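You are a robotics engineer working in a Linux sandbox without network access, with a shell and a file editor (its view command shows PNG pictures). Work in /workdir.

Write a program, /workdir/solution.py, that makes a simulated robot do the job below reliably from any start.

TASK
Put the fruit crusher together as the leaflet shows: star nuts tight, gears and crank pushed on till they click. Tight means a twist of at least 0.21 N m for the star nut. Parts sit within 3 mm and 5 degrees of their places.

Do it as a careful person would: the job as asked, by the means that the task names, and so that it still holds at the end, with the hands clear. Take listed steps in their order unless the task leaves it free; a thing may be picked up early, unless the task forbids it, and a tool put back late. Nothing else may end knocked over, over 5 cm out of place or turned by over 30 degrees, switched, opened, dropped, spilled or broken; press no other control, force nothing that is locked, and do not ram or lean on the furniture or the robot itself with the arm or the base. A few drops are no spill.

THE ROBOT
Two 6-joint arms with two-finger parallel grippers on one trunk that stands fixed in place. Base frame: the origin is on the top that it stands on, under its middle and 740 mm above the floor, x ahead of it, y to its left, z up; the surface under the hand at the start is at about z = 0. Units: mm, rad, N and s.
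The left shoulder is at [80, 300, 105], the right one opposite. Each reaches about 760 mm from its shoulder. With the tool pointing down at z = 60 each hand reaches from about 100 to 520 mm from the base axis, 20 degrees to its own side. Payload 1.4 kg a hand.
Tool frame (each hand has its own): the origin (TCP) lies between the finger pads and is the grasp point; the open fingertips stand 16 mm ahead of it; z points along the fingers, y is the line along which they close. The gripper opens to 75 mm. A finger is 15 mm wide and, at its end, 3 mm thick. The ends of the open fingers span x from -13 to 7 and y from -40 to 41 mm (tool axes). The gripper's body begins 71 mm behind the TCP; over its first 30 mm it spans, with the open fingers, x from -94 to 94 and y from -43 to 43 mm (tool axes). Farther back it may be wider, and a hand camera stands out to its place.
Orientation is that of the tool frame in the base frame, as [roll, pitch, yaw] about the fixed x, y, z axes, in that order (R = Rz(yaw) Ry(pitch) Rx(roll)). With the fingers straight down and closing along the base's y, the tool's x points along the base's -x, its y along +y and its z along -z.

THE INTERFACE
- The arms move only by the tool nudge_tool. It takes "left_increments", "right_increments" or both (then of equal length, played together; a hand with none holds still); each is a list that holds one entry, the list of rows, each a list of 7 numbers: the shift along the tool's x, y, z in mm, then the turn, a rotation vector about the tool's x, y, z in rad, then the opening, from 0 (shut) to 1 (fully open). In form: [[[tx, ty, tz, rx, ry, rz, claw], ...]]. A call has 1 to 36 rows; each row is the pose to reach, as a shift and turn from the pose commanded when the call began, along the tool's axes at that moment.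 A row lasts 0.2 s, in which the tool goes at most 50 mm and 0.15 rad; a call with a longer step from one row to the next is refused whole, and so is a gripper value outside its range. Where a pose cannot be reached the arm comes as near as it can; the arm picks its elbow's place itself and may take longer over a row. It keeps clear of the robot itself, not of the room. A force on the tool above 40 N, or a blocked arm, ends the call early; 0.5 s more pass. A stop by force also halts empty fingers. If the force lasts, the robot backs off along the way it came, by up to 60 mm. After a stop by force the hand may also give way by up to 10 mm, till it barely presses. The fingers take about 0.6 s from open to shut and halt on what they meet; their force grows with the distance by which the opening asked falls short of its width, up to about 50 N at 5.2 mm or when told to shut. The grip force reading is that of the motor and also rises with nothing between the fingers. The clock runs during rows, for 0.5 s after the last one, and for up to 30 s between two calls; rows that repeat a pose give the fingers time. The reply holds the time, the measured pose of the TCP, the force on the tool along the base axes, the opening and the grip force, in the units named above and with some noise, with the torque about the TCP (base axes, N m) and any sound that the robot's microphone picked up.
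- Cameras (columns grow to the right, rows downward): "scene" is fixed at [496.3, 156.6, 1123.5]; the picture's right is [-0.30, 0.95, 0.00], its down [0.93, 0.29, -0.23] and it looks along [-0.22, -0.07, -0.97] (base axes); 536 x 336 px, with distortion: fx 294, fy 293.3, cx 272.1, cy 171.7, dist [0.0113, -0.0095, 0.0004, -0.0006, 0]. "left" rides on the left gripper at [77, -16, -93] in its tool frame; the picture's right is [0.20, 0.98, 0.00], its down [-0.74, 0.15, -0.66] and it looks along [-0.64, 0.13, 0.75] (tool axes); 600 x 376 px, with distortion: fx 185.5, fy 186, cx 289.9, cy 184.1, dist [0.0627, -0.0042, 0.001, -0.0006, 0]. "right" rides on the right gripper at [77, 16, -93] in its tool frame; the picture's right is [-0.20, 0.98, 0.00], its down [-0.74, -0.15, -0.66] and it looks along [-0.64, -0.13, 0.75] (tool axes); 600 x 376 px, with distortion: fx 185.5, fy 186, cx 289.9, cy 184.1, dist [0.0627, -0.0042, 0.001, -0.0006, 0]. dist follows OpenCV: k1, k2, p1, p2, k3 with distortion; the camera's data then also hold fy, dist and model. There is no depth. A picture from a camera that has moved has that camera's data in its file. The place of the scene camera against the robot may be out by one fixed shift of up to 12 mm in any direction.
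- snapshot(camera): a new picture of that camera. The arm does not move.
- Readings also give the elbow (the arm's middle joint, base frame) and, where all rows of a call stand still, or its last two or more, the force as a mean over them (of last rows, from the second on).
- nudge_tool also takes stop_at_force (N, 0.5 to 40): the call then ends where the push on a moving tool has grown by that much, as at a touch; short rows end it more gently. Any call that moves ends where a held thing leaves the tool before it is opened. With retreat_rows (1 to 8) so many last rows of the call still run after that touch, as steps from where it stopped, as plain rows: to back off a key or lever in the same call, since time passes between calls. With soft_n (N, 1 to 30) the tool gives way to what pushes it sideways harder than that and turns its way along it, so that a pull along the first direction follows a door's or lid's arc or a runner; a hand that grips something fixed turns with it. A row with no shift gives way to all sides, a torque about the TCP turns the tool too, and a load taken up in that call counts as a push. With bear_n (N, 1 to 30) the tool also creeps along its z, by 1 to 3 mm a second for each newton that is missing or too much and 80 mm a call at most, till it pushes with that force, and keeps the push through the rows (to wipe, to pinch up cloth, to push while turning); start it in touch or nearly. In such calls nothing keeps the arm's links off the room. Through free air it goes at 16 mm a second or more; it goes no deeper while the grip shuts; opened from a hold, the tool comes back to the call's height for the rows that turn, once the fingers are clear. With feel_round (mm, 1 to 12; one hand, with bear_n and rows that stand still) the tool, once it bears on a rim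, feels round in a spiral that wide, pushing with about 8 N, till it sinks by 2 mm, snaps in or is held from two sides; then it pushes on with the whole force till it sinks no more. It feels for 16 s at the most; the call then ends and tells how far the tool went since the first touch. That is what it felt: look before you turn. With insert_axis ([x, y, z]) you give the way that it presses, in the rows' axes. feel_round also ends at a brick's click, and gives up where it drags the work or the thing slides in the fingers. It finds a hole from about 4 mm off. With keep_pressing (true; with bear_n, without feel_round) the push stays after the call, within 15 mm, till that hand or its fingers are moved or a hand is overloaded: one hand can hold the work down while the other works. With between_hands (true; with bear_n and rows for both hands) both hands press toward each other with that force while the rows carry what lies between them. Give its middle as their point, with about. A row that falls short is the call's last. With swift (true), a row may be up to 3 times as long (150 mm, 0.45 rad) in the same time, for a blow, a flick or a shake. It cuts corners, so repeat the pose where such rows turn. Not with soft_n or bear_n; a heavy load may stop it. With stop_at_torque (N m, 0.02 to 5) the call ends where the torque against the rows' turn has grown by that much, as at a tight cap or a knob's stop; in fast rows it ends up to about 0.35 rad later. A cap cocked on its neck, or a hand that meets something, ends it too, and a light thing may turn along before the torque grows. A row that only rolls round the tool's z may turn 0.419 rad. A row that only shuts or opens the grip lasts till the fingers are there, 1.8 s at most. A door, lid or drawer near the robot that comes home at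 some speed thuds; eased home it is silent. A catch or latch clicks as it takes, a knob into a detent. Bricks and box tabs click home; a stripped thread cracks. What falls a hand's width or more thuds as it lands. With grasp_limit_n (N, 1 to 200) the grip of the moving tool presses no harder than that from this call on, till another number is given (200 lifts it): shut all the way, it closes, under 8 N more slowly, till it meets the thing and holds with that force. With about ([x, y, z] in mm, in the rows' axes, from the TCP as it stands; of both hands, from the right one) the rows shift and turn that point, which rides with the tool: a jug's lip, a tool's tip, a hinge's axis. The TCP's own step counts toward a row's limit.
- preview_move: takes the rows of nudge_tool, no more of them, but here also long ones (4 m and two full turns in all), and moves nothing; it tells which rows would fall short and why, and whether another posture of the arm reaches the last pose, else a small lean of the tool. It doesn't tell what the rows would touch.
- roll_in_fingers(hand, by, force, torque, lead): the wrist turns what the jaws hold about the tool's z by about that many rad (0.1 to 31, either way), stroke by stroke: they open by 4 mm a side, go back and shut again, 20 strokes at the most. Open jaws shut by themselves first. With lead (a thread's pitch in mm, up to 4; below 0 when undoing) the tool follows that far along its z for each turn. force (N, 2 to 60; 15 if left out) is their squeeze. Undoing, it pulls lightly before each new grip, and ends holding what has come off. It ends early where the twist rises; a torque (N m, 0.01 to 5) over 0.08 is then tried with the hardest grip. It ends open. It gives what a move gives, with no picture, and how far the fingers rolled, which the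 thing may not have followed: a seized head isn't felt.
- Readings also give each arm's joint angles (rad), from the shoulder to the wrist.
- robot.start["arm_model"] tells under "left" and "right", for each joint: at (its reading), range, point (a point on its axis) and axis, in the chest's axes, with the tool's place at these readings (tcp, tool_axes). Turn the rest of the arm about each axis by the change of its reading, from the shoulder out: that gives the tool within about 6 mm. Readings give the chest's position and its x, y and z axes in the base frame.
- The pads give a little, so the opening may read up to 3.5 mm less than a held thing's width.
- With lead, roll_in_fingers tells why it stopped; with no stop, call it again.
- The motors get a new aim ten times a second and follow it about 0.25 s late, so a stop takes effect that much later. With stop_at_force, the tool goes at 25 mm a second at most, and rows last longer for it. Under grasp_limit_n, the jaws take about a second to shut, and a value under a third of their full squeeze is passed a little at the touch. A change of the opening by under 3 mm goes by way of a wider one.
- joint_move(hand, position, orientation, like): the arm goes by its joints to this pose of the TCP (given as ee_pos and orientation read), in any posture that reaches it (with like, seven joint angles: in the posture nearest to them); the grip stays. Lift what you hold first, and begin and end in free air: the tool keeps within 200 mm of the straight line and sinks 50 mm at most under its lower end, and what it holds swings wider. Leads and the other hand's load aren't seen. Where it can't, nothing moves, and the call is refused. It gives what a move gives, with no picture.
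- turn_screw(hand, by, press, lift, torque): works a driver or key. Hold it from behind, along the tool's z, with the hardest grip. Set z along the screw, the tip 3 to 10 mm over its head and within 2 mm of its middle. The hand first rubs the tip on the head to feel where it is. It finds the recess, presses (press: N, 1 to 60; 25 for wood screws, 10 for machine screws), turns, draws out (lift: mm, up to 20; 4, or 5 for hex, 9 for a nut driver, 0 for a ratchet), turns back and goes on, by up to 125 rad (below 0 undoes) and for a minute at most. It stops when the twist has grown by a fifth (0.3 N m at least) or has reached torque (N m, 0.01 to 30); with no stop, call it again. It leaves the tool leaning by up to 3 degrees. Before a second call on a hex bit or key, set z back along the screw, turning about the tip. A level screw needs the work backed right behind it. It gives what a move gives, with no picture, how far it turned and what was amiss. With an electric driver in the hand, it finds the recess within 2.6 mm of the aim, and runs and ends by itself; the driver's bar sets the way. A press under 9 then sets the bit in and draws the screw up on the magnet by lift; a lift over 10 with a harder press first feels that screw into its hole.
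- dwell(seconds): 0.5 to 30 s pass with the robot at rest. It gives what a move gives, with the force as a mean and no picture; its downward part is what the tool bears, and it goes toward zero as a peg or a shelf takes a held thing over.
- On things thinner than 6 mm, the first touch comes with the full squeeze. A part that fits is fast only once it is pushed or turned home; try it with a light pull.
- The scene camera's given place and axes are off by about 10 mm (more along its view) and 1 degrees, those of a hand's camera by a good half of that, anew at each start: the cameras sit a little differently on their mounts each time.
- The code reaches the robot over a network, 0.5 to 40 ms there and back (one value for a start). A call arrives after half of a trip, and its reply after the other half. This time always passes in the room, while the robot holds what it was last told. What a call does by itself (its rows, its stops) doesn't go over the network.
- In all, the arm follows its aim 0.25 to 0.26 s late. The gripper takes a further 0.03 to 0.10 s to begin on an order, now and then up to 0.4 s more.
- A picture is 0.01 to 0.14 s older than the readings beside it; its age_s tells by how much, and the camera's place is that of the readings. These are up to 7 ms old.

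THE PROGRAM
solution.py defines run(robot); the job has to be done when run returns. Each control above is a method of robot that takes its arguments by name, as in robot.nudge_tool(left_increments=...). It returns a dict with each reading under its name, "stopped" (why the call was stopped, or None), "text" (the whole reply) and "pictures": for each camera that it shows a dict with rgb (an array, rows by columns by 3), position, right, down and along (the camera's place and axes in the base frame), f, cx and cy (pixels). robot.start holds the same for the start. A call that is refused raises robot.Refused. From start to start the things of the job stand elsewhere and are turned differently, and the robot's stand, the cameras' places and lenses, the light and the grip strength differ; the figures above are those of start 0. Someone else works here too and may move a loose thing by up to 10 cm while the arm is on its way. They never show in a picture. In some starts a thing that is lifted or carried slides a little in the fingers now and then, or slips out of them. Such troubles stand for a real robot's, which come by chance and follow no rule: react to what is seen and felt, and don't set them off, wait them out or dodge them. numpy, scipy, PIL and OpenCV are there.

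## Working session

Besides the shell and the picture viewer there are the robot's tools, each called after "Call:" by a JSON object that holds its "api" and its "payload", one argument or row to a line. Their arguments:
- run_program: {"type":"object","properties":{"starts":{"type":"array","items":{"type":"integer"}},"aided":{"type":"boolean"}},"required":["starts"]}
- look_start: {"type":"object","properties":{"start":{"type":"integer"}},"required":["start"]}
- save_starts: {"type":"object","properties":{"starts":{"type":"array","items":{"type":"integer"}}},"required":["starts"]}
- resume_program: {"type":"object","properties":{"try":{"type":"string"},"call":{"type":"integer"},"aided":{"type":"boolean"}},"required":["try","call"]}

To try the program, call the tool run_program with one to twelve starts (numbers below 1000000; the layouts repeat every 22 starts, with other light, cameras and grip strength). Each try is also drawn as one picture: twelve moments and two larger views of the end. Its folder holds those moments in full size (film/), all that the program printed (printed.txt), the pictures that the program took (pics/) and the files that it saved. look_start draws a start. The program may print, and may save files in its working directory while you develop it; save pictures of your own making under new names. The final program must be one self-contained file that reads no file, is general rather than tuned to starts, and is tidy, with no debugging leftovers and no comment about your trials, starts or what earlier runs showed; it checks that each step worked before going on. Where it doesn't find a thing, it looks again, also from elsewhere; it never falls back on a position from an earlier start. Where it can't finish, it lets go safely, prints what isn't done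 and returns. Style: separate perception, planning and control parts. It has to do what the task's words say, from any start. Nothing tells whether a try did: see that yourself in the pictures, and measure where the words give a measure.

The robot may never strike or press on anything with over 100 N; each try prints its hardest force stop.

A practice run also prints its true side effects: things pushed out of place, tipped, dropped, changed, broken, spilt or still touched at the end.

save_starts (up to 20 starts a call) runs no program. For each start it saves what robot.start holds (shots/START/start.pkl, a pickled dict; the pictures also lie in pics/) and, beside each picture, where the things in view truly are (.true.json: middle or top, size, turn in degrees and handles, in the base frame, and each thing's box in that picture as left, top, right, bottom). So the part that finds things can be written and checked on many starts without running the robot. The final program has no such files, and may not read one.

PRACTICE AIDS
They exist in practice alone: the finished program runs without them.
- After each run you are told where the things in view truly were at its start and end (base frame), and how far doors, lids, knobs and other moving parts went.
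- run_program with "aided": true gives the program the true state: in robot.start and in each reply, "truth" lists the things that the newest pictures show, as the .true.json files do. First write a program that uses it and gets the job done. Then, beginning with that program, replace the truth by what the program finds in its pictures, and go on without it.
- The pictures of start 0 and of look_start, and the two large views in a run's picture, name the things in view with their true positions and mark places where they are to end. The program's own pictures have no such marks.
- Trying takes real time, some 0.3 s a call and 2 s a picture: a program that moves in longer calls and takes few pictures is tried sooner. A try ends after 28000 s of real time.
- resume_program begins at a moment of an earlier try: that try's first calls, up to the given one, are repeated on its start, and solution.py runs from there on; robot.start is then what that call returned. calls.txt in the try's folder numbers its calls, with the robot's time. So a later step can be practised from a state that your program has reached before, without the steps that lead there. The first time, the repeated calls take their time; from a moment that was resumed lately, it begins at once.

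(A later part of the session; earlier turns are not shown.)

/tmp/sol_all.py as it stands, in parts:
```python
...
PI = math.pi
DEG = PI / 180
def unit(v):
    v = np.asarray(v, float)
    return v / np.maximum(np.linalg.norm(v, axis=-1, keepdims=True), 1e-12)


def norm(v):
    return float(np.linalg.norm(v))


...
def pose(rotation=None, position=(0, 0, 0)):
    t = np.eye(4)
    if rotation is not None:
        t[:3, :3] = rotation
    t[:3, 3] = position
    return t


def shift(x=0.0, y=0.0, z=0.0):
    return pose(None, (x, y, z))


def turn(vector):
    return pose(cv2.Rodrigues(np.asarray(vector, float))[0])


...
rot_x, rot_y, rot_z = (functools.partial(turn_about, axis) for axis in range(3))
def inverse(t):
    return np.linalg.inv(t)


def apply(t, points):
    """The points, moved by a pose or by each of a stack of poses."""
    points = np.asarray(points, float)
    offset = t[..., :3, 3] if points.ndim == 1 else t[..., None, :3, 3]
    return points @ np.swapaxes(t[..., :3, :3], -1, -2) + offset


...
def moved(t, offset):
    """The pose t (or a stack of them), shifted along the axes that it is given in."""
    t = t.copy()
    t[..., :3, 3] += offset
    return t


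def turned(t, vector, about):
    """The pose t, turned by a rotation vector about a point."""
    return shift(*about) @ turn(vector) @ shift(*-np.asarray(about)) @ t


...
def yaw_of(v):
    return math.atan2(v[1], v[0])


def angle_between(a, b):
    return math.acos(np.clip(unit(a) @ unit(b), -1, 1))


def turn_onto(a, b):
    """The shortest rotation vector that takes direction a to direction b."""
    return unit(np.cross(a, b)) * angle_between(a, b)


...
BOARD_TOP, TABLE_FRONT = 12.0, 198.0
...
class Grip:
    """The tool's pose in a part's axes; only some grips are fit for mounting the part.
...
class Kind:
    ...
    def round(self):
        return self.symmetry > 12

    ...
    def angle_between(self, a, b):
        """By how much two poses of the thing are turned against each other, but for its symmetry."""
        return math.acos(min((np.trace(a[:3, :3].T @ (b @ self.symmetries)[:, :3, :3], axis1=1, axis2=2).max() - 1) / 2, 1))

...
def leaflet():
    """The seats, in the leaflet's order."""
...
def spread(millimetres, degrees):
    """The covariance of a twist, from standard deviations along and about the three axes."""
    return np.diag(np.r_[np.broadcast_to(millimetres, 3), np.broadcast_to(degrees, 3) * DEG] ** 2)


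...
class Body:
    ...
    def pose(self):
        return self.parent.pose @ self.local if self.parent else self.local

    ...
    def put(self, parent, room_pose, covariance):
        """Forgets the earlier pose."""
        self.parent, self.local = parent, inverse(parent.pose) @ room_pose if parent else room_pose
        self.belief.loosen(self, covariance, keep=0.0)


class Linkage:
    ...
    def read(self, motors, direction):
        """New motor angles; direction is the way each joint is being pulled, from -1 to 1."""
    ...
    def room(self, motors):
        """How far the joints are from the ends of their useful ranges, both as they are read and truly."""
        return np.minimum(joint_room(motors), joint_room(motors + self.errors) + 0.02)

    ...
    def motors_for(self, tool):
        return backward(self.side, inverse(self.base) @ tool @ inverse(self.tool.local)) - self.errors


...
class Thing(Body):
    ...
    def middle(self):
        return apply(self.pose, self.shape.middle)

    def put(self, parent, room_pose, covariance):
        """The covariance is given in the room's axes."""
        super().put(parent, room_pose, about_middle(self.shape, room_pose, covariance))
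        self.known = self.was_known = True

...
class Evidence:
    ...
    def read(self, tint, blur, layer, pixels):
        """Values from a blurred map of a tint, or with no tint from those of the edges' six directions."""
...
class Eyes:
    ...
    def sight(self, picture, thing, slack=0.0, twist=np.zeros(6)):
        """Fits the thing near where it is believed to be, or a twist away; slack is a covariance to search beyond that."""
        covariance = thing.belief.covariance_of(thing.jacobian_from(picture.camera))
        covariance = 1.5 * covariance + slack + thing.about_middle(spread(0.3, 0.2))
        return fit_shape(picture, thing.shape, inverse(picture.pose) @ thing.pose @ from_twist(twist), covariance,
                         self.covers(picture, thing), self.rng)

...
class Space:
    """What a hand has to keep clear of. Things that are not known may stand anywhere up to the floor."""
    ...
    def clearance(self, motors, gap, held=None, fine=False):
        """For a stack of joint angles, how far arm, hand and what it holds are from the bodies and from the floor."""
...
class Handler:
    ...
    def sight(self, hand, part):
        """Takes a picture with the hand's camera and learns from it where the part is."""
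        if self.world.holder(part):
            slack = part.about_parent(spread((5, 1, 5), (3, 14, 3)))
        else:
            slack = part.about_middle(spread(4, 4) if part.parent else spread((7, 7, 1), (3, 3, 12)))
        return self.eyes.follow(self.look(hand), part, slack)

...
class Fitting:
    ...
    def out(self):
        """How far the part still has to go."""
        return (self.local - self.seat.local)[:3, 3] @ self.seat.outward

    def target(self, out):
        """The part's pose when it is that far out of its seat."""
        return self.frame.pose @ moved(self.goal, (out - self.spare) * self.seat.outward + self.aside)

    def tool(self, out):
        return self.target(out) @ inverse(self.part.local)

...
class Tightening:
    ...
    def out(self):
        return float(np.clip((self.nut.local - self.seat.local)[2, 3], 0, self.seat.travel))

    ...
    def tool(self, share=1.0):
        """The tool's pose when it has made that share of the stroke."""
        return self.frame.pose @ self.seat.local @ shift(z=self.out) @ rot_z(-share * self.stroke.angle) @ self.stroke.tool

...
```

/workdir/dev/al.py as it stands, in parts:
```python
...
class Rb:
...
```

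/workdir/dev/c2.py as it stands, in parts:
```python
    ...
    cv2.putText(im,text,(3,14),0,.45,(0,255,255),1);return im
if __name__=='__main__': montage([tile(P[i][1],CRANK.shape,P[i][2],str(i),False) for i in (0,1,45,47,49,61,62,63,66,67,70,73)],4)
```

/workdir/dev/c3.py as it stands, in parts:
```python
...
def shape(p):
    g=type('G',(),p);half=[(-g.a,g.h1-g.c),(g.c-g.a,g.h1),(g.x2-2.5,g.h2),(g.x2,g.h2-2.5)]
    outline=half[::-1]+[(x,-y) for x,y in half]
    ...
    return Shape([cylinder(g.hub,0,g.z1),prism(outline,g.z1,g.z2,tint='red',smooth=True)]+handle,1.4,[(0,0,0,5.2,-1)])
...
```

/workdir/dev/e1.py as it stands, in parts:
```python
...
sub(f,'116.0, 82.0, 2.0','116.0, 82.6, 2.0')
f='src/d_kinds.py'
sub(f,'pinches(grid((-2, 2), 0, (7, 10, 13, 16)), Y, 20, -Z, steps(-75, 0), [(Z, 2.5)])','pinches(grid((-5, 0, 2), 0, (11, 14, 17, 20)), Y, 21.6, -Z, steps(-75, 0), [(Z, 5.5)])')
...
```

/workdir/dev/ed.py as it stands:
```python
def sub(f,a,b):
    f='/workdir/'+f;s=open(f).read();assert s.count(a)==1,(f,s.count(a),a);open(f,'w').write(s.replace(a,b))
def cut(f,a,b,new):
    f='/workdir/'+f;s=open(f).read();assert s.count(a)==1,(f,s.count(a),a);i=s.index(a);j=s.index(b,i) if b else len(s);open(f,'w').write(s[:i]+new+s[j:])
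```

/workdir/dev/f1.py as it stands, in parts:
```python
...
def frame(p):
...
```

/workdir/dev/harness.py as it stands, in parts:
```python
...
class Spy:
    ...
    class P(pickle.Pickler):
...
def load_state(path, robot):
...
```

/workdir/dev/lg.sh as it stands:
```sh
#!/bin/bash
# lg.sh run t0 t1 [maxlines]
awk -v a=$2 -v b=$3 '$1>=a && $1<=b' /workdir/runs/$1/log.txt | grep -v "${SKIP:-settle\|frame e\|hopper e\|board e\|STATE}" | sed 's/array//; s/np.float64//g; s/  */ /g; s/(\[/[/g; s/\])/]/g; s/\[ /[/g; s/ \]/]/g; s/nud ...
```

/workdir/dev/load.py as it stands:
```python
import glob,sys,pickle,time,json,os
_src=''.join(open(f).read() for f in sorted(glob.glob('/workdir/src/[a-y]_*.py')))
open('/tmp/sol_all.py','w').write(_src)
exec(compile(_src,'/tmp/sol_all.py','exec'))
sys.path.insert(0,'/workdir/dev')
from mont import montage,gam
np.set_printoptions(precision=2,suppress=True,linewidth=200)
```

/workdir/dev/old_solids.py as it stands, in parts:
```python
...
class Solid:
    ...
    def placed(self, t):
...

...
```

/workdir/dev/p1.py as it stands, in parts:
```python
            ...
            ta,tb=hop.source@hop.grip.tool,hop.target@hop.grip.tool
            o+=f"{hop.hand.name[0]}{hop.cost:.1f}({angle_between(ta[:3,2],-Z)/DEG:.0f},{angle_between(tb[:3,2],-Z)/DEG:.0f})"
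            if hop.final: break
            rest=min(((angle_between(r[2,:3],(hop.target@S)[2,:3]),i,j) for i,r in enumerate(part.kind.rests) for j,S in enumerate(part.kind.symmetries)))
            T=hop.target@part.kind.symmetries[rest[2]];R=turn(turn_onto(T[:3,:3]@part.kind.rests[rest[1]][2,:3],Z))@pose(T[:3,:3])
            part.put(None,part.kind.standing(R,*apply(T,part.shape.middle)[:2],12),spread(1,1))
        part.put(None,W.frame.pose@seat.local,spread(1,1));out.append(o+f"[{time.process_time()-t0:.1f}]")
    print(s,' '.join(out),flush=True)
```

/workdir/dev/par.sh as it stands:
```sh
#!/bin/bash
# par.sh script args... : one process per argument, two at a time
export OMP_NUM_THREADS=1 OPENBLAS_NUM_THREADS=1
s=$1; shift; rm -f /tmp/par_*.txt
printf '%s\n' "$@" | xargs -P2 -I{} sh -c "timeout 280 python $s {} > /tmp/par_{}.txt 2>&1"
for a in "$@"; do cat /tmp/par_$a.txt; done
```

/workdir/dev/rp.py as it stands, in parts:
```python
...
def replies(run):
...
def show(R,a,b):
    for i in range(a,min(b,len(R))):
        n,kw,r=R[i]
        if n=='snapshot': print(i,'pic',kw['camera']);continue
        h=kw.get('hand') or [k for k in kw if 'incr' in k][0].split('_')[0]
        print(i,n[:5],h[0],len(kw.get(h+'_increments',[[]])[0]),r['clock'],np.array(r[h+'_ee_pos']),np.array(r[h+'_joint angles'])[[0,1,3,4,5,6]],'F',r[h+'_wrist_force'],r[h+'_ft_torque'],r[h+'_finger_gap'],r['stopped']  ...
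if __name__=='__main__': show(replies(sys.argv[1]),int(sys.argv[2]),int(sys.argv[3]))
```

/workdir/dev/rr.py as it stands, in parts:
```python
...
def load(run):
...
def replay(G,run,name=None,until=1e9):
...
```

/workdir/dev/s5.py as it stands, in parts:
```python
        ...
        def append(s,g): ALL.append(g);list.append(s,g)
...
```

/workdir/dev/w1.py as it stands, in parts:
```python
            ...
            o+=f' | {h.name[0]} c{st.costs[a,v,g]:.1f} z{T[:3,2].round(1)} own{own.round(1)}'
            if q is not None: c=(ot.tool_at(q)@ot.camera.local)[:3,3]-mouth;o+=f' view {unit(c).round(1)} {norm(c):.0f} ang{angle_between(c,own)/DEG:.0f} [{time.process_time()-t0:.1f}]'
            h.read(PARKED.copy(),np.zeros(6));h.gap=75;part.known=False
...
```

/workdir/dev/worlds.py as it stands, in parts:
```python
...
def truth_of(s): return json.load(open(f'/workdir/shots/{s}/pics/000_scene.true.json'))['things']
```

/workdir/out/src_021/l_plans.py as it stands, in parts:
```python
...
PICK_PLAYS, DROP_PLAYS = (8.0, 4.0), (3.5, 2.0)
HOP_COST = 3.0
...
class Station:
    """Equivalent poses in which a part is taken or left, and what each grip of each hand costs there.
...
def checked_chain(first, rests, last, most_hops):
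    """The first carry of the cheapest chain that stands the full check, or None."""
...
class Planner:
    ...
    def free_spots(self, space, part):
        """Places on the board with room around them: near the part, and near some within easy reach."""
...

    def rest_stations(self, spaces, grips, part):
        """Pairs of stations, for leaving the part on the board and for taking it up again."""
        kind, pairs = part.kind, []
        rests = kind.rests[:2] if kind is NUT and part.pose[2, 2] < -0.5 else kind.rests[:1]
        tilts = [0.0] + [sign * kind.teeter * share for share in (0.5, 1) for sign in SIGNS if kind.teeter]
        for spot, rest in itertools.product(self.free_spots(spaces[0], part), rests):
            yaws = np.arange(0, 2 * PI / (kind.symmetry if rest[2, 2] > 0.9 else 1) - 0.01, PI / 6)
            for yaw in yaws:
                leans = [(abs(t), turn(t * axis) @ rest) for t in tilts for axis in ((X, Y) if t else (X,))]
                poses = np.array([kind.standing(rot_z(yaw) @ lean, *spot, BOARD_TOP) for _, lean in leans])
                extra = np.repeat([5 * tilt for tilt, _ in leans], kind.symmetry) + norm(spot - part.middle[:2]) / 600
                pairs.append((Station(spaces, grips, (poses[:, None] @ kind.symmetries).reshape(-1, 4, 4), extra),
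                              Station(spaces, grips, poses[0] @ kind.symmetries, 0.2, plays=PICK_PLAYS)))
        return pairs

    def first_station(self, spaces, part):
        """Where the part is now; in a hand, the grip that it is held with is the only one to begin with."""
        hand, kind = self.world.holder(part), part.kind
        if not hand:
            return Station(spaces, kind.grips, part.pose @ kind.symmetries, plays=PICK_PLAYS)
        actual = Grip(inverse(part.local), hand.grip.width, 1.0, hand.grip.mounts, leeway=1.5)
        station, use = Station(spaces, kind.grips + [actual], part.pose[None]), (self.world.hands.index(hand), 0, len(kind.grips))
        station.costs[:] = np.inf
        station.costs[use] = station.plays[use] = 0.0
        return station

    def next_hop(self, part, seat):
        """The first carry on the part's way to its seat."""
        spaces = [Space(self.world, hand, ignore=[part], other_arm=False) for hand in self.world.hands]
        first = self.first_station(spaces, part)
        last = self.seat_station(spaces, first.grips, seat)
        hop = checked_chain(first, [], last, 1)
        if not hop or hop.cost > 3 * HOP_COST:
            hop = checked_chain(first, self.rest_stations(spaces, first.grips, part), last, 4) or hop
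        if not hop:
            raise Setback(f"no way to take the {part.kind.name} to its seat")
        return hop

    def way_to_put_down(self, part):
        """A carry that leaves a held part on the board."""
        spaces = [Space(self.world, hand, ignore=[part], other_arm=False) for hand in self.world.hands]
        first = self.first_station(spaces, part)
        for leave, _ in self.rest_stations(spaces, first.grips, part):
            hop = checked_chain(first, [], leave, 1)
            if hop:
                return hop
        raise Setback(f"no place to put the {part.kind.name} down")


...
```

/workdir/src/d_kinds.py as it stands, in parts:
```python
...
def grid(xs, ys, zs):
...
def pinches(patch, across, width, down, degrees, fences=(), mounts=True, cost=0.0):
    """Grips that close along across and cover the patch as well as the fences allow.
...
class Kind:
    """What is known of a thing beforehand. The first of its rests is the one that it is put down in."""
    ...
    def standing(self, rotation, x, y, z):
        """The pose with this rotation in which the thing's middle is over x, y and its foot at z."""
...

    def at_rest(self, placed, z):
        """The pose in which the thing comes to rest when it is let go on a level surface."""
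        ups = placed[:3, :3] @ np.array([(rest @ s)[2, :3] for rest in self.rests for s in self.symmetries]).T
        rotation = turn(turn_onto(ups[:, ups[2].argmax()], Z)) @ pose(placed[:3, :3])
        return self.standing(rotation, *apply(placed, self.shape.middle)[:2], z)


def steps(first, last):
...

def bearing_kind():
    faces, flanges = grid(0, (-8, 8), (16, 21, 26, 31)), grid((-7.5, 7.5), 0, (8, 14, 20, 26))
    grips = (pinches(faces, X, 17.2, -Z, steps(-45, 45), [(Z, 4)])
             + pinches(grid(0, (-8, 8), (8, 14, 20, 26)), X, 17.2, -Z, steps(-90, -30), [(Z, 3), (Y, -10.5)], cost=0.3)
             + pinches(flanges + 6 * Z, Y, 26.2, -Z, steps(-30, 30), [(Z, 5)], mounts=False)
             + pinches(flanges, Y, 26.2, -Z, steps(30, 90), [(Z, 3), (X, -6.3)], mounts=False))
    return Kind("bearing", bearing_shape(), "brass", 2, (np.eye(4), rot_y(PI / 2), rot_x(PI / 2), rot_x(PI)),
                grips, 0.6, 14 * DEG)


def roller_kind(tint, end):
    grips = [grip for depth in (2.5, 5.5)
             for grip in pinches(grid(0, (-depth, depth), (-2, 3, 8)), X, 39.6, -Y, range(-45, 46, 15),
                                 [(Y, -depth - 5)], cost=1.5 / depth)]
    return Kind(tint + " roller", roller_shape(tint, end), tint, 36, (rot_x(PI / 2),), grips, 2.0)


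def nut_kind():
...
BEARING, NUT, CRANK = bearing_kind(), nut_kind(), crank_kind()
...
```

```bash
cd /workdir/dev; cat > p3.py <<'E'
from worlds import *
for s in range(20):
    T=truth_of(s);Fy=[t for t in T if t['name']=='crusher frame'][0]['centre'][1]
    o=[f"{t['name'][-4:]}({t['centre'][0]:.0f},{t['centre'][1]-Fy:.0f},{t['centre'][2]:.0f}) y{t['yaw']:.0f} t{t['tilt']} h{t['foot_top_z'][1]-t['foot_top_z'][0]:.0f}" for t in T if t['name'] in('bearing','star nut','crank') and (t['tilt']>16 or s in(0,9) and t['name']=='bearing')]
    print(s,'Fy',Fy,' | '.join(o))
E
python p3.py; cat ../src/e_kinematics.py
```

```text
0 Fy 10.0 ring(347,-123,29) y-69 t0 h34 | ring(429,-35,29) y135 t0 h34 | ring(450,-82,29) y-53 t0 h34 | ring(434,53,29) y134 t0 h34
1 Fy -40.0 
2 Fy 110.0 ring(525,-55,9) y-83 t90 h17
3 Fy 60.0 ring(147,-88,9) y-105 t90 h17 |  nut(216,516,12) y108 t180 h23
4 Fy -40.0 
5 Fy 10.0 
6 Fy 110.0 ring(524,-156,9) y134 t90 h17 |  nut(353,462,15) y21 t94 h36
7 Fy 10.0 
8 Fy 10.0 
9 Fy 60.0 ring(374,-164,29) y164 t0 h34 | ring(461,63,29) y17 t0 h34 | ring(513,40,17) y-23 t0 h34 | ring(461,-96,29) y-10 t0 h34
10 Fy -40.0 
11 Fy 110.0 ring(528,-78,13) y86 t90 h26
12 Fy 10.0 
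13 Fy 110.0 
14 Fy 110.0 ring(142,-103,9) y-130 t90 h17 | rank(121,368,11) y-112 t88 h29
15 Fy 10.0 rank(206,462,17) y14 t88 h43
16 Fy -40.0 ring(519,-37,9) y-61 t90 h17
17 Fy 10.0 ring(525,-242,9) y-169 t90 h17
18 Fy 110.0  nut(507,404,14) y24 t69 h40 |  nut(98,331,12) y49 t180 h23
19 Fy 10.0 ring(533,198,9) y63 t90 h17
# ======================================================================
# The arms' kinematics
# ======================================================================

SIDES = {"left": 1.0, "right": -1.0}
JOINT_LOW = np.array([-2.583, -1.536, 0.035, -1.536, 0.035, -2.059])
JOINT_HIGH = np.array([3.019, 2.059, 3.054, 1.536, 3.107, 2.059])
UPPER_ARM, FOREARM, WRIST = np.array([0, 0, 264.0]), np.array([-60, 0, 245.0]), np.array([0, 0, 74.0])
SHOULDER_OUT, TOOL_OUT = 20.0, np.array([44, 0, 166.3])
LINK_MASSES = ((1, (0, 0, 132), 1.24), (2, (-50, 0, 125), 0.85), (3, (-40, 0, 50), 0.46),
               (4, (0, 0, 0), 0.35), (5, (5, 0, 75), 0.75))
LINK_BALLS = ((1, (0, 0, 130)), (1, (0, 0, 200)), (1, (0, 0, 264)), (2, (-45, 0, 60)), (2, (-55, 0, 120)),
              (2, (-60, 0, 180)), (2, (-60, 0, 245)), (3, (-40, 0, 70)), (4, (0, 0, 0)))
LINK_RADIUS = 42.0
PARKED = np.array([-0.5, -0.3, 1.6, 1.3, PI / 2, 0])


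def arm_foot(side):
    return np.array([60, 300 * side, 105.0])


def link_poses(side, q):
    """The six links' poses for joint angles q, or for each of a stack of them."""
    q = np.asarray(q)
    steps = ((arm_foot(side), rot_z(-side * q[..., 0])), (SHOULDER_OUT * X, rot_y(q[..., 1])),
             (UPPER_ARM, rot_y(q[..., 2])), (FOREARM, rot_y(q[..., 3])),
             (WRIST, rot_x(-side * (q[..., 4] - PI / 2))), (0, rot_z(-side * q[..., 5])))
    return list(itertools.accumulate((moved(rotation, offset) for offset, rotation in steps), np.matmul))


def forward(side, q):
    return link_poses(side, q)[5] @ shift(*TOOL_OUT)


def joint_screws(side, q):
    """Each joint's motion as a twist about the origin, in a column."""
    links = link_poses(side, q)
    axes = np.array([link[:3, :3] @ axis for link, axis in zip(links, (-side * Z, Y, Y, Y, -side * X, -side * Z))])
    return np.hstack([np.cross([link[:3, 3] for link in links], axes), axes]).T


def tool_jacobian(side, q):
    """The TCP's shift and turn for each joint's motion, in a column."""
    return adjoint(shift(*-forward(side, q)[:3, 3])) @ joint_screws(side, q)


def gravity_torques(side, q):
    """What the arm's weight does at each joint, in N m."""
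    links, screws, torques = link_poses(side, q), joint_screws(side, q), np.zeros(6)
    for link, middle, mass in LINK_MASSES:
        x, y, _ = apply(links[link], middle)
        torques[:link + 1] += (9.81e-3 * mass * np.array([0, 0, -1, -y, x, 0]) @ screws)[:link + 1]
    return torques


def backward(side, tool):
    """The joint angles for a tool pose, or for a stack of them; NaN where the arm is too short."""
    wrist = tool[..., :3, 3] - tool[..., :3, :3] @ TOOL_OUT - arm_foot(side)
    swing = np.arctan2(wrist[..., 1], wrist[..., 0])
    rest = rot_z(-swing) @ tool
    pitch = wrap(np.arctan2(rest[..., 0, 2], rest[..., 2, 2]) - 2.1) + 2.1
    rest = rot_y(-pitch) @ rest
    yaw = np.arctan2(-rest[..., 1, 2], rest[..., 2, 2])
    rest = rot_x(-yaw) @ rest
    roll = np.arctan2(rest[..., 1, 0], rest[..., 0, 0])
    out = np.hypot(wrist[..., 0], wrist[..., 1]) - SHOULDER_OUT - WRIST[2] * np.sin(pitch)
    up = wrist[..., 2] - WRIST[2] * np.cos(pitch)
    upper, fore = norm(UPPER_ARM), norm(FOREARM)
    cosine = (out ** 2 + up ** 2 - upper ** 2 - fore ** 2) / (2 * upper * fore)
    bend = np.arccos(np.where(np.abs(cosine) <= 1, cosine, np.nan))
    shoulder = np.arctan2(out, up) - np.arctan2(fore * np.sin(bend), upper + fore * np.cos(bend))
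    elbow = bend + math.atan2(-FOREARM[0], FOREARM[2])
    return np.stack([-side * swing, shoulder, elbow, pitch - shoulder - elbow, PI / 2 - side * yaw, -side * roll], -1)


WORK_LOW = np.maximum(JOINT_LOW, [-2.2, -1.2, 0.55, -9, 0.2, -9])
WORK_HIGH = np.minimum(JOINT_HIGH, [1.9, 9, 2.75, 9, 2.95, 9])


def joint_room(q):
    """How far the joints are from the ends of their useful ranges; below zero if out of reach."""
    return np.nan_to_num(np.minimum(q - WORK_LOW, WORK_HIGH - q).min(-1), nan=-9.0)


def camera_mount(side):
    along = np.array([-0.6428, 0.1332 * side, 0.7544])
    return axes_pose(along, (0.2029 * side, 0.9792, 0), (77.4, -16 * side, -94))
```

```bash
cd /workdir/dev; cat > e2.py <<'E'
from ed import *
f='src/d_kinds.py'
sub(f,'''             + pinches(flanges, Y, 26.2, -Z, steps(30, 90), [(Z, 3), (X, -6.3)], mounts=False))''',
'''             + pinches(flanges, Y, 26.2, -Z, steps(30, 120), [(Z, 3), (X, -6.3)], mounts=False)
             + pinches(grid(0, (-8, 8), (26, 29, 32)), X, 17.2, -Z, range(-45, 46, 15), [(Z, 22)], False, 1.0)
             + pinches(grid((-7.5, 7.5), 0, (26, 29, 32)), Y, 26.2, -Z, range(-45, 46, 15), [(Z, 22)], False, 1.0))''')
sub(f,'''    def at_rest(self, placed, z):''','''    def leans(self, rest):
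        """A rotation that the thing rests in and those from which it falls back into it, each with its cost."""
        tilts = [share * self.teeter * axis for share in (0.5, -0.5, 1, -1) for axis in (X, Y) if self.teeter]
        return np.array([rest] + [turn(tilt) @ rest for tilt in tilts]), 5 * np.array([0] + [norm(tilt) for tilt in tilts])

    def nearest_rest(self, placed):
        """The number of the rest that a pose comes nearest to, and the direction in the thing that is then up."""
        ups = np.array([(rest @ self.symmetries)[:, 2, :3] for rest in self.rests])
        rest, symmetry = np.unravel_index((ups @ placed[2, :3]).argmax(), ups.shape[:2])
        return rest, ups[rest, symmetry]

    def at_rest(self, placed, z):''')
cut(f,'        ups = placed[:3, :3] @ np.array([(rest @ s)','        return self.standing(rotation, *apply(placed','''        rotation = turn(turn_onto(placed[:3, :3] @ self.nearest_rest(placed)[1], Z)) @ pose(placed[:3, :3])
''')
f='src/l_plans.py'
cut(f,'    def rest_stations','    def first_station','''    def rest_stations(self, spaces, grips, part, rests):
        """Pairs of stations, for leaving the part on the board in one of the rests and for taking it up again."""
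        kind, pairs = part.kind, []
        for spot, rest in itertools.product(self.free_spots(spaces[0], part), rests):
            leans, costs = kind.leans(rest)
            extra = np.repeat(costs, kind.symmetry) + norm(spot - part.middle[:2]) / 600
            for yaw in np.arange(0, 2 * PI / (kind.symmetry if rest[2, 2] > 0.9 else 1) - 0.01, PI / 6):
                poses = np.array([kind.standing(rot_z(yaw) @ lean, *spot, BOARD_TOP) for lean in leans])
                pairs.append((Station(spaces, grips, (poses[:, None] @ kind.symmetries).reshape(-1, 4, 4), extra),
                              Station(spaces, grips, poses[0] @ kind.symmetries, 0.2, plays=PICK_PLAYS)))
        return pairs

''')
sub(f,'''            return Station(spaces, kind.grips, part.pose @ kind.symmetries, plays=PICK_PLAYS)
''','''            leans, costs = kind.leans(np.eye(4))
            upright = rot_z(yaw_of(part.pose[:3, np.abs(part.pose[2, :2]).argmin()]))
            poses = shift(*part.middle) @ upright @ leans @ inverse(upright) @ shift(*-part.middle) @ part.pose
            return Station(spaces, kind.grips, (poses[:, None] @ kind.symmetries).reshape(-1, 4, 4),
                           np.repeat(2 * costs, kind.symmetry), plays=PICK_PLAYS)
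''')
cut(f,'        hop = checked_chain(first, [], last, 1)','        if not hop:\n            raise','''        hop, kind, rests = checked_chain(first, [], last, 1), part.kind, []
        lying = kind.nearest_rest(part.pose)[0]
        for rest, fair_cost in ((0, 3 * HOP_COST), (lying if lying != 3 else 1, 5 * HOP_COST)):
            if (not hop or hop.cost > fair_cost) and (rest or not rests):
                rests += self.rest_stations(spaces, first.grips, part, kind.rests[rest:rest + 1])
                hop = checked_chain(first, rests, last, 5) or hop
''')
sub(f,'self.rest_stations(spaces, first.grips, part):','self.rest_stations(spaces, first.grips, part, part.kind.rests):')
E
python e2.py; python - <<'E'
s=open('p1.py').read()
a=s.index("            rest=min(");b=s.index("        part.put(None,W.frame.pose@seat.local,spread(1,1));out")
s=s[:a]+"            part.put(None,part.kind.at_rest(hop.target,12),spread(1,1));o+='~%d '%part.kind.nearest_rest(part.pose)[0]\n"+s[b:]
s=s.replace("out.append(o+","(k or 'FAIL' in o or hop.cost>9) and out.append(o+")
open('p1.py','w').write(s)
E
time ./par.sh p1.py 0 2 3 6 9 11 16 18 19
```

```text
0 bear:l12.7(33,30)[7.9]
2 bear:r15.6(38,45)~0 l5.5(22,23)[3.9] bear:r9.5(0,0)~0 l5.5(37,38)[1.6] bear:r9.7(0,0)~0 l5.0(15,15)[4.0] cran:l9.8(14,14)~0 l6.1(9,68)[0.7]
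3 bear:FAIL[2.3] nut:l16.0(38,40)~1 l9.1(47,45)~0 l4.4(15,15)[9.3]
6 bear:r19.6(31,46)~0 r5.4(23,23)[2.6] nut:l12.4(29,45)~0 l4.4(15,15)[3.3]
9 cran:l11.7(33,33)~0 l5.8(9,68)[1.1]
11 bear:r10.6(0,0)~0 l6.8(30,30)[1.8] bear:FAIL[1.2] cran:l9.6(7,7)~0 l6.1(9,68)[0.6]
16 bear:l22.5(37,30)~1 r12.9(45,38)~0 r5.1(8,8)[10.6] nut:r9.6(42,23)[6.1] gear:l10.5(35,52)[0.3]
18 bear:r9.8(15,15)~0 l5.4(23,23)[1.2] nut:l10.6(41,30)[0.7] nut:l15.9(38,40)~1 l9.1(47,45)~0 l4.4(15,15)[9.8]
19 bear:l19.7(23,23)~1 l11.5(45,45)~0 l5.4(23,23)[7.3] cran:l9.2(9,68)[0.7]
real	1m26.837s
user	2m27.542s
sys	0m1.377s
```

```bash
cd /workdir/dev; cat > e3.py <<'E'
from ed import *
f='src/l_plans.py'
cut(f,'''            leans, costs = kind.leans(np.eye(4))''','        actual = Grip(','''            return self.pick_station(spaces, part)
''')
sub(f,'''    def first_station''','''    def pick_station(self, spaces, part):
        """The fingers may come to a small part at a slant to its sides, since it rights itself between them."""
        kind, lying = part.kind, part.pose @ part.kind.symmetries
        slants = [(placed, side, share * kind.teeter) for placed in lying for side in placed[:3, :2].T
                  for share in (0.5, -0.5, 1, -1) if kind.teeter and abs(side[2]) < 0.5]
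        poses = [turned(placed, angle * unit(np.cross(Z, side)), part.middle) for placed, side, angle in slants]
        station = Station(spaces, kind.grips, np.array([*lying, *poses]), plays=PICK_PLAYS)
        for variant, (_, side, angle) in enumerate(slants, len(lying)):
            closes_on_side = np.abs(station.tools[variant, :, :3, 1] @ side) > 0.9
            station.costs[:, variant] += np.where(closes_on_side, 10 * abs(angle), np.inf)
        return station

    def first_station''')
E
python e3.py; cat > p4.py <<'E'
from al import *
def world(run):
    rb=Rb();rb.start=None;J=load_state(f'/workdir/runs/{run}/state_s.pkl',rb);return J
if __name__=='__main__':
  for run in sys.argv[1:]:
    J=world(run if '_' in run else f'020_start{run}');W=J.world;P=Planner(W);out=[];parts=[p for p in J.parts]
    for seat in leaflet():
        c=[p for p in parts if p.kind is seat.kind];part=c[0];parts.remove(part)
        t0=time.process_time();o=seat.name.split()[-1][:4]+f'~{part.kind.nearest_rest(part.pose)[0]}:'
        for k in range(6):
            try: hop=P.next_hop(part,seat)
            except Setback as e: o+=f'FAIL{(part.middle-W.frame.middle*[1,1,0]).round()}{part.pose[:3,2].round(2)}';break
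            ta,tb=hop.source@hop.grip.tool,hop.target@hop.grip.tool;sl=angle_between(hop.source[2,:3],part.pose[2,:3]) if 0 else part.kind.angle_between(hop.source,part.pose)/DEG
            o+=f"{hop.hand.name[0]}{hop.cost:.1f}({angle_between(ta[:3,2],-Z)/DEG:.0f},{angle_between(tb[:3,2],-Z)/DEG:.0f})"+(f's{sl:.0f}' if sl>1 else '')
            if hop.final: break
            part.put(None,part.kind.at_rest(hop.target,12),spread(1,1));o+='~%d '%part.kind.nearest_rest(part.pose)[0]
        part.put(None,W.frame.pose@seat.local,spread(1,1));(k or 'FAIL' in o or hop.cost>9) and out.append(o+f"[{time.process_time()-t0:.1f}]")
    print(run,' '.join(out),flush=True)
E
time ./par.sh p4.py 0 2 3 6 9 11 14 15 17 18
```

```text
0 bear~0:l10.8(33,30)s14[3.3]
2 bear~0:r9.3(0,0)~0 l5.3(23,22)[1.2] bear~0:r9.7(7,8)~0 l4.9(8,7)[2.6] bear~1:l20.2(22,23)~1 l12.0(38,38)~0 l5.0(8,7)[7.6] cran~1:l9.9(45,47)~0 l6.1(9,68)[0.7]
3 bear~0:r10.2(1,0)~0 r6.2(30,30)[1.9] bear~1:FAIL[-145.  -86.    9.][-0.4 -0.9  0. ][2.0] nut~3:l16.2(45,43)~1 l9.1(47,45)~0 l4.5(15,15)[7.6]
6 bear~1:r19.4(23,23)~1 r11.5(45,45)~0 r5.4(23,23)[5.1] nut~1:l14.4(13,9)~1 l8.5(47,45)~0 l4.4(15,15)[7.8]
9 cran~0:l11.8(33,33)~0 l5.9(9,68)[1.1]
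11 bear~0:r10.8(8,8)~0 l6.4(30,30)[1.4] bear~0:r10.0(8,8)~0 l5.5(38,37)[1.1] bear~2:FAIL[239. -77.  13.][ 1.  -0.1  0. ][1.7] cran~0:l9.6(7,7)~0 l6.1(9,68)[0.6]
14 bear~0:r9.1(0,0)~0 l4.9(8,7)[1.9] bear~1:r16.1(31,46)s7~0 r5.4(23,22)[2.4] cran~2:l11.8(30,54)s7~0 l5.7(9,67)[0.7]
15 bear~0:r10.9(8,8)~0 l5.1(15,15)[2.8] bear~0:l9.3(23,22)s7[3.4] cran~3:l12.6(37,47)s7~0 l6.0(9,67)[0.7]
17 bear~1:r19.2(15,15)~1 r11.6(45,45)~0 r5.5(23,23)[5.3] cran~0:l9.8(6,7)~0 l6.3(9,67)[0.7]
18 bear~0:r9.3(7,8)~0 l5.2(15,15)[1.4] nut~2:l9.2(14,14)~2 l4.2(31,37)[4.7] nut~3:l16.2(37,40)~1 l9.1(47,45)~0 l4.4(15,15)[9.9] gear~0:FAIL[-291. -108.   10.][0. 0. 1.][1.8]
real	1m29.708s
user	2m30.367s
sys	0m1.418s
```

```bash
cd /workdir/dev; cat > e4.py <<'E'
from ed import *
f='src/d_kinds.py'
cut(f,'def bearing_kind','    return Kind("bearing"','''def bearing_kind():
    def faces(*heights):
        return grid(0, (-8, 8), heights), X, 17.2, -Z

    def flanges(*heights):
        return grid((-7.5, 7.5), 0, heights), Y, 26.2, -Z

    grips = (pinches(*faces(16, 21, 26, 31), steps(-45, 45), [(Z, 4)])
             + pinches(*faces(8, 14, 20, 26), steps(-90, -30), [(Z, 3), (Y, -10.5)], cost=0.3)
             + pinches(*faces(8, 14, 20, 26), range(-135, -90, 15), [(Y, -10.5)], False)
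             + pinches(*faces(26, 29, 32), range(-45, 46, 15), [(Z, 22)], False, 1.0)
             + pinches(*flanges(14, 20, 26, 32), steps(-30, 30), [(Z, 5)], False)
             + pinches(*flanges(8, 14, 20, 26), steps(30, 90), [(Z, 3), (X, -6.3)], False)
             + pinches(*flanges(8, 14, 20, 26), range(105, 136, 15), [(X, -6.3)], False)
             + pinches(*flanges(26, 29, 32), range(-45, 46, 15), [(Z, 22)], False, 1.0)
             + pinches(*flanges(26, 29, 32), range(30, 91, 15), [(Z, 19), (X, -6.3)], False, 1.0))
''')
E
python e4.py; time ./par.sh p4.py 3 11; cat > p5.py <<'E'
from p4 import *
J=world('020_start'+sys.argv[1]);W=J.world;P=Planner(W);part=[p for p in J.parts if p.kind is BEARING and p.pose[2,2]<.5][0]
print(part.middle,part.pose[:3,:3].T,W.board.middle,W.frame.middle)
spaces=[Space(W,h,ignore=[part],other_arm=False) for h in W.hands];S=P.pick_station(spaces,part);g=S.costs.copy();rows=[]
for a,v,k in zip(*np.nonzero(np.isfinite(g))):
    sp=spaces[a];h=sp.hand;tool=S.tools[v,k];m=h.motors_for(np.array([moved(tool@shift(z=-b),u*Z) for b,u in((0,0),(12,0),(35,0),(35,25))]))
    if not np.isfinite(m).all(): continue
    b,u=sp.clearance(m,S.grips[k].width+8,fine=True);rows.append((min(b.min(),u.min()),h.name,v,k,b.round(1),u.round(1),h.room(m).round(2),tool[:3,2].round(2),(tool[:3,3]-part.middle).round()))
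for r in sorted(rows,key=lambda r:-r[0])[:10]: print(*r[1:])
E
python p5.py 3
```

```text
3 bear~0:r10.2(1,0)~0 r6.2(30,30)[2.1] bear~1:l24.7(15,15)~1 l11.2(45,45)~0 l5.1(15,15)[6.9] nut~3:l16.2(45,43)~1 l9.1(47,45)~0 l4.5(15,15)[7.6]
11 bear~0:r10.8(8,8)~0 l6.4(30,30)[1.5] bear~0:r10.0(8,8)~0 l5.5(38,37)[1.2] bear~2:l19.2(30,30)~2 r8.2(38,52)[3.5] cran~0:l9.6(7,7)~0 l6.1(9,68)[0.6]
[147.1 -31.5   8.6] [[-0.  -0.  -1. ]
 [ 0.9 -0.4 -0. ]
 [-0.4 -0.9  0. ]] [333.6  65.5   6. ] [292.2  54.9  70.5]
left 1 118 [4.5 3.8 2.2 3.2] [ 2.   4.2 24.2 49.2] [ 0.2  0.1  0.  -0.1] [ 0.1  0.2 -1. ] [ -5. -12.  10.]
left 1 119 [ 6.   6.  11.5 15.7] [ 0.9  2.6 25.6 50.6] [0.5 0.5 0.4 0.3] [-0. -0. -1.] [-3. -7. 10.]
right 6 83 [ 9.6 12.5 16.6 22.2] [ 0.5  5.8 23.6 46.1] [0.3 0.3 0.3 0.4] [ 0.3  0.4 -0.9] [-4. -7. 12.]
left 6 119 [7.2 5.2 1.6 0.4] [ 0.3  4.8 27.4 48. ] [0.5 0.5 0.5 0.4] [ 0.1 -0.1 -1. ] [-4. -7. 10.]
right 6 82 [11.3 12.4 20.  22.3] [-0.   5.  20.3 45.3] [0.2 0.2 0.2 0.3] [ 0.3  0.5 -0.8] [-4. -7. 10.]
right 1 82 [ 8.4  8.9 15.4 18. ] [-0.2  4.  18.5 43.5] [0.2 0.2 0.2 0.3] [ 0.2  0.6 -0.8] [-3. -7. 10.]
right 1 83 [ 8.2  9.2 14.  18.9] [-0.4  4.5 21.8 46.8] [0.3 0.3 0.3 0.4] [ 0.2  0.5 -0.9] [-3. -7. 12.]
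right 7 83 [ 5.1  6.1 11.4 15.7] [-0.7  2.7 19.1 44.1] [0.3 0.3 0.3 0.4] [ 0.1  0.5 -0.9] [-2. -8. 12.]
right 7 82 [ 4.4  6.  11.  15.1] [-1.   2.7 15.8 40.8] [0.2 0.2 0.2 0.3] [ 0.1  0.6 -0.8] [-2. -8. 10.]
left 6 96 [ 4.1  4.2  4.2 10.2] [-1.1  4.1 26.1 46.7] [0.6 0.6 0.6 0.6] [ 0.  -0.3 -1. ] [-1.  2. 11.]
real	0m22.792s
user	0m36.131s
sys	0m0.288s
```

```bash
cd /workdir/dev; for s in 4 1 5 8; do grep -n "SETBACK" ../runs/021_start$s/log.txt | cut -c1-110 | sed "s/^/$s: /"; done; W=170 SKIP='frame e\|board e\|STATE' ./lg.sh 021_start4 540 570 30; echo;  W=170 SKIP='frame e\|board e\|hopper e\|STATE' ./lg.sh 021_start4 778 890 70 | grep -v strokes
```

```text
4: 325: 563.1 !! SETBACK the right hand does not get round the hopper advance:3005 > advance:2829 > take:3001 > t
4: 474: 906.5 !! SETBACK the right hand does not get round the star nut advance:3005 > advance:2824 > run:2666 > 
1: 633:1254.4 !! SETBACK the crank lies 9 mm and 2 degrees from where it did advance:3005 > advance:2831 > run:25
5: 220: 407.2 !! SETBACK the bearing does not go on advance:3005 > advance:2831 > run:2524 > mount:2514 Setback t
5: 467: 848.1 !! SETBACK the black roller does not sit right advance:3005 > advance:2826 > verify:2696 Setback th
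5: 474: 867.0 !! SETBACK the black roller is not where it was advance:3005 > advance:2829 > take:3001 > take:2384
5: 527: 991.7 !! SETBACK the black roller is nowhere to be seen advance:3005 > advance:2827 > choose:2998 > choos
5: 580:1116.4 !! SETBACK the black roller is nowhere to be seen advance:3005 > advance:2827 > choose:2998 > choos
8: 748:1448.5 !! SETBACK the black gear does not go on advance:3005 > advance:2831 > run:2524 > mount:2543 > moun
 540.7 push 2.99999407880658 5 [-0. -2.8 7.] [-0.3 -0.9 -0.1] F [-0.3 -0.7 -0.7] gap 39.2 ([-26., 13., 129.], -2.0, 91)
 541.4 bring_home [-1.1 -3.5 7.3] [-0.3 -1. -0.2] F [-1.3 4.1 -5.2] gap 39.2 ([-26., 13., 129.], -2.0, 91)
 545.1 p76l roller e0.63 t0.30 sh0.65 len383 d [-0.2 0.3 -0.3] [1.4 0.4 1.1] 
 545.1 DONE 6 black roller [0.3 -0.5 0.2 -1.6 0.2 0.] ([-23., 11., 83.], 0.0, 90) [[290.0, -40.0], 90.0)]
 545.1 == hopper right lies [350.6 -442. 46.5] grip [-0.3 -0.3 -0.9] [5.2 64.9 61.6] final [291.7 -109.7 178.7] [0.3 0.3 -0.9] 3.8 cpu88
 555.6 p77r hopper e0.69 t0.48 sh0.76 len2147 d [0. -0.5 0.6] [0.3 -0.4 0.3] 
 556.7 settle 2.3 in 1
 558.0 p78r hopper e0.69 t0.42 sh0.74 len2256 d [0.1 -0.1 -0.3] [0.3 -0.3 0.1] 
 563.1 settle 4.0 in 4
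 563.1 !! SETBACK the right hand does not get round the hopper take:3001 > take:2384 > reach:2378 Setback the right hand does not get round the hopper
 566.5 == hopper right lies [350.5 -442.1 46.5] grip [-0.3 -0.3 -0.9] [5.2 64.9 61.6] final [291.6 -109.7 178.7] [0.3 0.3 -0.9] 3.8 cpu89
 567.8 p79r hopper e0.70 t0.47 sh0.74 len2075 d [-0. 0.4 0.] [0.2 -0.2 0.1] 
 567.8 settle 1.0 in 0
 569.2 p80r hopper e0.66 t0.39 sh0.74 len2298 d [0.3 -0.5 -0.2] [0.1 -0.2 0.1] 

 779.6 p95r nut e0.58 t0.45 sh0.86 len193 d [-1.7 1.5 1.2] [0.1 0.1 13.4] 
 779.6 DONE 8 star nut [-0.5 0.5 1.8 1.1 0.8 -0.] ([-95., 0., 119.], 18.0, 0) [[290.0, -40.0], 90.0)]
 779.6 == star nut right lies [387.8 116. 23.4] grip [0. -0.5 -0.9] [0. 2.1 23.2] rest [405.9 -218.5 35.2] [0. 0.5 -0.9] 13.5 cpu108
 795.8 p96r nut e0.87 t0.69 sh1.00 len162 d [0.1 -0.1 -0.9] [0.2 0.1 -1.3] 
 796.8 settle 2.1 in 1
 798.1 p97r nut e0.72 t0.64 sh1.00 len196 d [-0.7 0.3 -0.9] [-0.1 0.1 -0.3] 
 800.5 settle 0.3 in 1
 803.1 p98r nut e0.80 t0.59 sh0.81 len163 d [-0.8 0.3 -2.3] [1.2 3.1 -0.4] 
 803.1 took gap 28.4 inhand [0.2 1.4 -1.3 2.9 -0.6 -0.3] ([89., 159., 37.], 69.0, 1)
 803.1 == star nut right held [386.9 114. 47.3] grip [-0. -0.5 -0.8] [0.1 2. 24.4] rest [405.8 -218.8 36.4] [0. 0.5 -0.8] 13.0 cpu114
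 822.6 p99r nut e0.78 t0.65 sh0.81 len162 d [-0.2 -0. -1.] [0.1 0.2 -0.2] 
 828.9 p100r nut e0.91 t0.67 sh1.00 len165 d [-0.1 0.8 -1.6] [1.2 2.4 -0.3] 
 828.9 == star nut right lies [405.4 -216.3 23.3] grip [0. -0.3 -1.] [0. 5.2 21.3] final [387.6 -48.7 140.3] [0.2 0.1 -1.] 8.2 cpu117
 835.5 p101r nut e0.57 t0.51 sh1.00 len227 d [0.5 -0.2 0.1] [-0.7 0.4 0.2] 
 837.5 settle 0.6 in 2
 838.8 p102r nut e0.63 t0.69 sh1.00 len256 d [1. 0.4 -0.9] [0.2 1. 0.1] 
 842.2 settle 0.8 in 2
 844.8 p103r nut e0.77 t0.67 sh0.78 len219 d [3.1 1.2 -2.6] [-0.9 -1.4 -0.6] 
 844.8 took gap 28.3 inhand [-0.5 -1.6 -1.3 -1. 1.2 -0.5] ([110., -170., 39.], 165.0, 1)
 844.8 == star nut right held [407.2 -216.2 49.4] grip [0. -0.2 -1.] [-0. 6.3 22.7] rest [399.3 -217.1 34.7] [0.2 0. -1.] 12.4 cpu122
 851.0 p104r nut e0.75 t0.76 sh0.78 len218 d [1.3 -0.3 -1.1] [-0.5 0.2 -0.2] 
 857.4 p105r nut e0.70 t0.73 sh1.00 len231 d [-0.9 0.3 -2.3] [-0.5 2.4 0.1] 
 857.4 == star nut right lies [403.8 -216.4 22.9] grip [0. -0.3 -1.] [0. 5.2 21.3] final [387.9 -48.7 140.3] [0.2 0.1 -1.] 8.2 cpu124
 860.4 p106r nut e0.68 t0.74 sh1.00 len230 d [1.7 -0.5 -1.6] [-0. 0.6 -0.9] 
 860.4 settle 1.5 in 0
 861.9 p107r nut e0.68 t0.78 sh1.00 len255 d [1.4 -0.3 -1.4] [0.5 -0.1 0.3] 
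 863.4 settle 0.6 in 0
 866.0 p108r nut e0.76 t0.70 sh0.79 len221 d [2.2 -0.6 -1.3] [-0.4 -0.6 -0.9] 
 866.0 took gap 28.3 inhand [-0.4 -2.4 1.2 -0.8 0.3 -0.8] ([107., -170., 41.], 137.0, 0)
 866.0 == star nut right held [406. -217.6 51.1] grip [0. -0.2 -1.] [0.2 7.3 20.2] final [385.8 -49.5 139.3] [0.2 0.1 -1.] 9.0 cpu125
 872.2 p109r nut e0.73 t0.67 sh0.79 len221 d [0.8 0.9 -0.8] [0.4 -0.3 -0.3] 
 873.6 p110r nut e0.75 t0.58 sh0.63 len178 d [0.9 0.4 -0.5] [1.1 2.2 4.4] 
 878.1 p111l nut e0.86 t0.35 sh0.44 len122 d [-2.7 -3. 3.4] [0. -0.2 -0.3] 
 878.1 align [-2.7 -2.2 20.1] [0.9 2. 3.9] F [-5.2 -4.4 -4.4] gap 28.3 ([92., -2., 138.], -158.0, 1)
 882.1 settle 1.5 in 3
 882.1 poise 13.700000000000003 [1.2 -0.7 16.4] [-0.1 -0.3 -0.2] F [-2.6 -3.5 -1.] gap 28.3 ([92., -2., 138.], -158.0, 1)
 883.9 push 7.700000000000003 2 2 [5.6 1.8 11.] [0.6 -1.5 -0.2] F [7.4 4.3 5.9] gap 28.3 ([92., -2., 138.], -158.0, 1)
 888.9 bring_home [0.9 -2.3 9.] [0. 0.9 -35.1] F [0.4 0.9 1.2] gap 28.3 ([92., -2., 138.], -158.0, 1)
```

```bash
cd /workdir/dev; W=170 SKIP='frame e\|board e\|hopper e\|STATE' ./lg.sh 021_start4 889 925 30; python - <<'E'
from rp import *
R=replies('021_start4')
for a,b in ((556,564),(898,907)):
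    I=[i for i,(n,k,r) in enumerate(R) if n!='snapshot' and a<=r.get('clock',0)<=b]
    for i in I:
        n,kw,r=R[i];h='right'
        if h+'_increments' in kw: print(r['clock'],np.array(kw[h+'_increments'][0][-1])*[1,1,1,57,57,57,75],np.array(r[h+'_ee_pos']),np.array(r[h+'_joint angles'])[[0,1,3,4,5,6]].round(3).tolist(),r[h+'_wrist_force'])
    print()
E
```

```text
 900.1 settle 2.3 in 1
 906.5 settle 5.6 in 4
 906.5 !! SETBACK the right hand does not get round the star nut run:2666 > reach:2378 Setback the right hand does not get round the star nut
 912.0 settle 1.6 in 1
 918.5 settle 1.7 in 4
 924.4 strokes 3 out 8.4 twist 0.12 gap 28.6 rise 0.7 angle 35 F [-4.5 -5.7 0.2] [-0.1 -0.6 1.2]
556.7 [-8.46  2.01 -1.73 -0.71 -1.41 -0.98 18.5 ] [ 275.7 -447.3   99.8] [-0.791, -0.18, 2.11, 0.901, 1.375, 0.414] [-0.7, 2.9, -1.9]
558.0 [ 3.24 -2.43 25.65  0.83  0.33  0.37 18.5 ] [ 285.1 -452.3   81.1] [-0.777, -0.138, 2.154, 0.801, 1.381, 0.424] [-0.8, -1.1, 2.8]
559.4 [ 1.96  0.57 11.77  0.03  0.37 -0.07 18.5 ] [ 288.8 -451.2   67.8] [-0.766, -0.106, 2.178, 0.757, 1.381, 0.431] [-1.1, -1.8, 3.0]
560.4 [-3.26  2.81 -5.21 -0.72 -1.51 -0.05 18.5 ] [ 289.5 -451.8   68. ] [-0.766, -0.108, 2.18, 0.75, 1.381, 0.436] [2.0, -1.9, 0.3]
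561.3 [-0.27  0.27 -0.68 -0.07 -0.15 -0.03 18.5 ] [ 290.2 -452.5   70.5] [-0.764, -0.117, 2.18, 0.749, 1.384, 0.44] [1.7, -3.2, 0.2]
562.2 [ 7.58 -2.73  4.53  0.34  2.67 -0.5  18.5 ] [ 288.  -450.    66.8] [-0.764, -0.112, 2.189, 0.75, 1.379, 0.433] [0.1, -1.4, 3.2]
563.1 [-5.11  2.93 -2.67 -0.32 -0.69 -0.15 18.5 ] [ 288.  -449.9   66. ] [-0.768, -0.108, 2.187, 0.75, 1.375, 0.431] [-0.6, 1.9, -0.8]
563.8 [ 1.4  -3.27  0.69  0.08 -0.32  0.48 18.5 ] [ 287.5 -450.4   66. ] [-0.77, -0.108, 2.189, 0.75, 1.375, 0.431] [-0.6, 0.8, -0.2]

899.0 [ -3.26  12.44  -5.12   8.48 -10.22  46.18  37.6 ] [373.4 -41.7 181.8] [0.719, 0.363, 1.168, 1.314, 1.864, 1.04] [5.0, 3.1, 2.9]
900.1 [ 1.06  0.16  6.44  2.49  1.03 -0.7  37.6 ] [372.9 -42.9 182.6] [0.721, 0.379, 1.14, 1.346, 1.874, 1.047] [-3.7, -5.0, -2.9]
901.4 [ 1.24 -2.38 22.86  5.98  4.61 -2.71 37.6 ] [379.6 -44.  161.3] [0.705, 0.538, 0.974, 1.485, 1.866, 1.028] [-5.7, -4.5, -4.1]
902.9 [-0.69 -0.71 13.78  0.5   0.42 -0.05 37.6 ] [384.1 -46.5 151.4] [0.695, 0.541, 1.009, 1.45, 1.866, 1.021] [2.3, 2.6, 3.0]
903.8 [-0.03  0.15  0.48  0.37  0.23 -0.35 37.6 ] [384.4 -46.5 147.5] [0.695, 0.552, 1.007, 1.452, 1.868, 1.016] [-4.3, -2.5, -2.6]
904.7 [-0.31 -1.41 -2.3   0.05  0.25  0.08 37.6 ] [384.5 -46.8 148.3] [0.689, 0.557, 0.995, 1.461, 1.859, 1.016] [-4.7, -3.8, -2.7]
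905.6 [ 1.38  0.09 -0.65  0.52 -0.83 -0.64 37.6 ] [383.9 -46.5 149.4] [0.695, 0.565, 0.981, 1.475, 1.864, 1.014] [-4.9, -4.8, -4.3]
906.5 [-1.74  1.32 -7.49 -1.73 -1.19  1.4  37.6 ] [384.2 -45.2 147. ] [0.698, 0.555, 1.005, 1.452, 1.869, 1.023] [4.8, 3.5, 1.5]
```

```bash
cd /workdir/dev; cat > a1.py <<'E'
from rr import *
run='021_start'+sys.argv[1];G=load(run);old=G['Handler'].look;rows=[];import copy,time;T=[0]
def look(H,hand):
    p=old(H,hand);rng=H.eyes.rng;H.eyes.rng=np.random.default_rng(1);t=time.process_time()
    for th in H.world.things[2:]:
        d=np.linalg.norm(th.middle-p.pose[:3,3])
        if th.known and not th.parent and d<400:
            s=H.eyes.sight(p,th)
            if s.share>.6 and s.length>60: rows.append((G['COUNT']['pics'],th.kind.name,round(d),round(s.score,2),round(s.edges,2),round(s.length),round(s.share,2)))
    H.eyes.rng=rng;T[0]+=time.process_time()-t;return p
G['Handler'].look=look
replay(G,run,'s',until=560)
print(run,len(rows),round(T[0]),np.histogram([r[3] for r in rows],[-1,.2,.27,.32,.36,.46,1])[0],[r[1:] for r in rows if r[3]<.33])
E
time ./par.sh a1.py 8 5 4 1
```

```text
tape ends 560 1006 nudge_tool
021_start8 107 6 [  0   0   0   0   1 106] []
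the bearing does not go on
the black roller does not sit right
tape ends 560 659 nudge_tool
021_start5 119 4 [ 0  0  0  0 21 98] []
the right hand does not get round the hopper
the right hand does not get round the star nut
tape ends 560 816 nudge_tool
021_start4 130 5 [  0   0   0   0   4 126] []
tape ends 560 822 nudge_tool
021_start1 103 4 [  0   0   0   0   3 100] []
real	2m6.407s
user	3m52.385s
sys	0m4.511s
```

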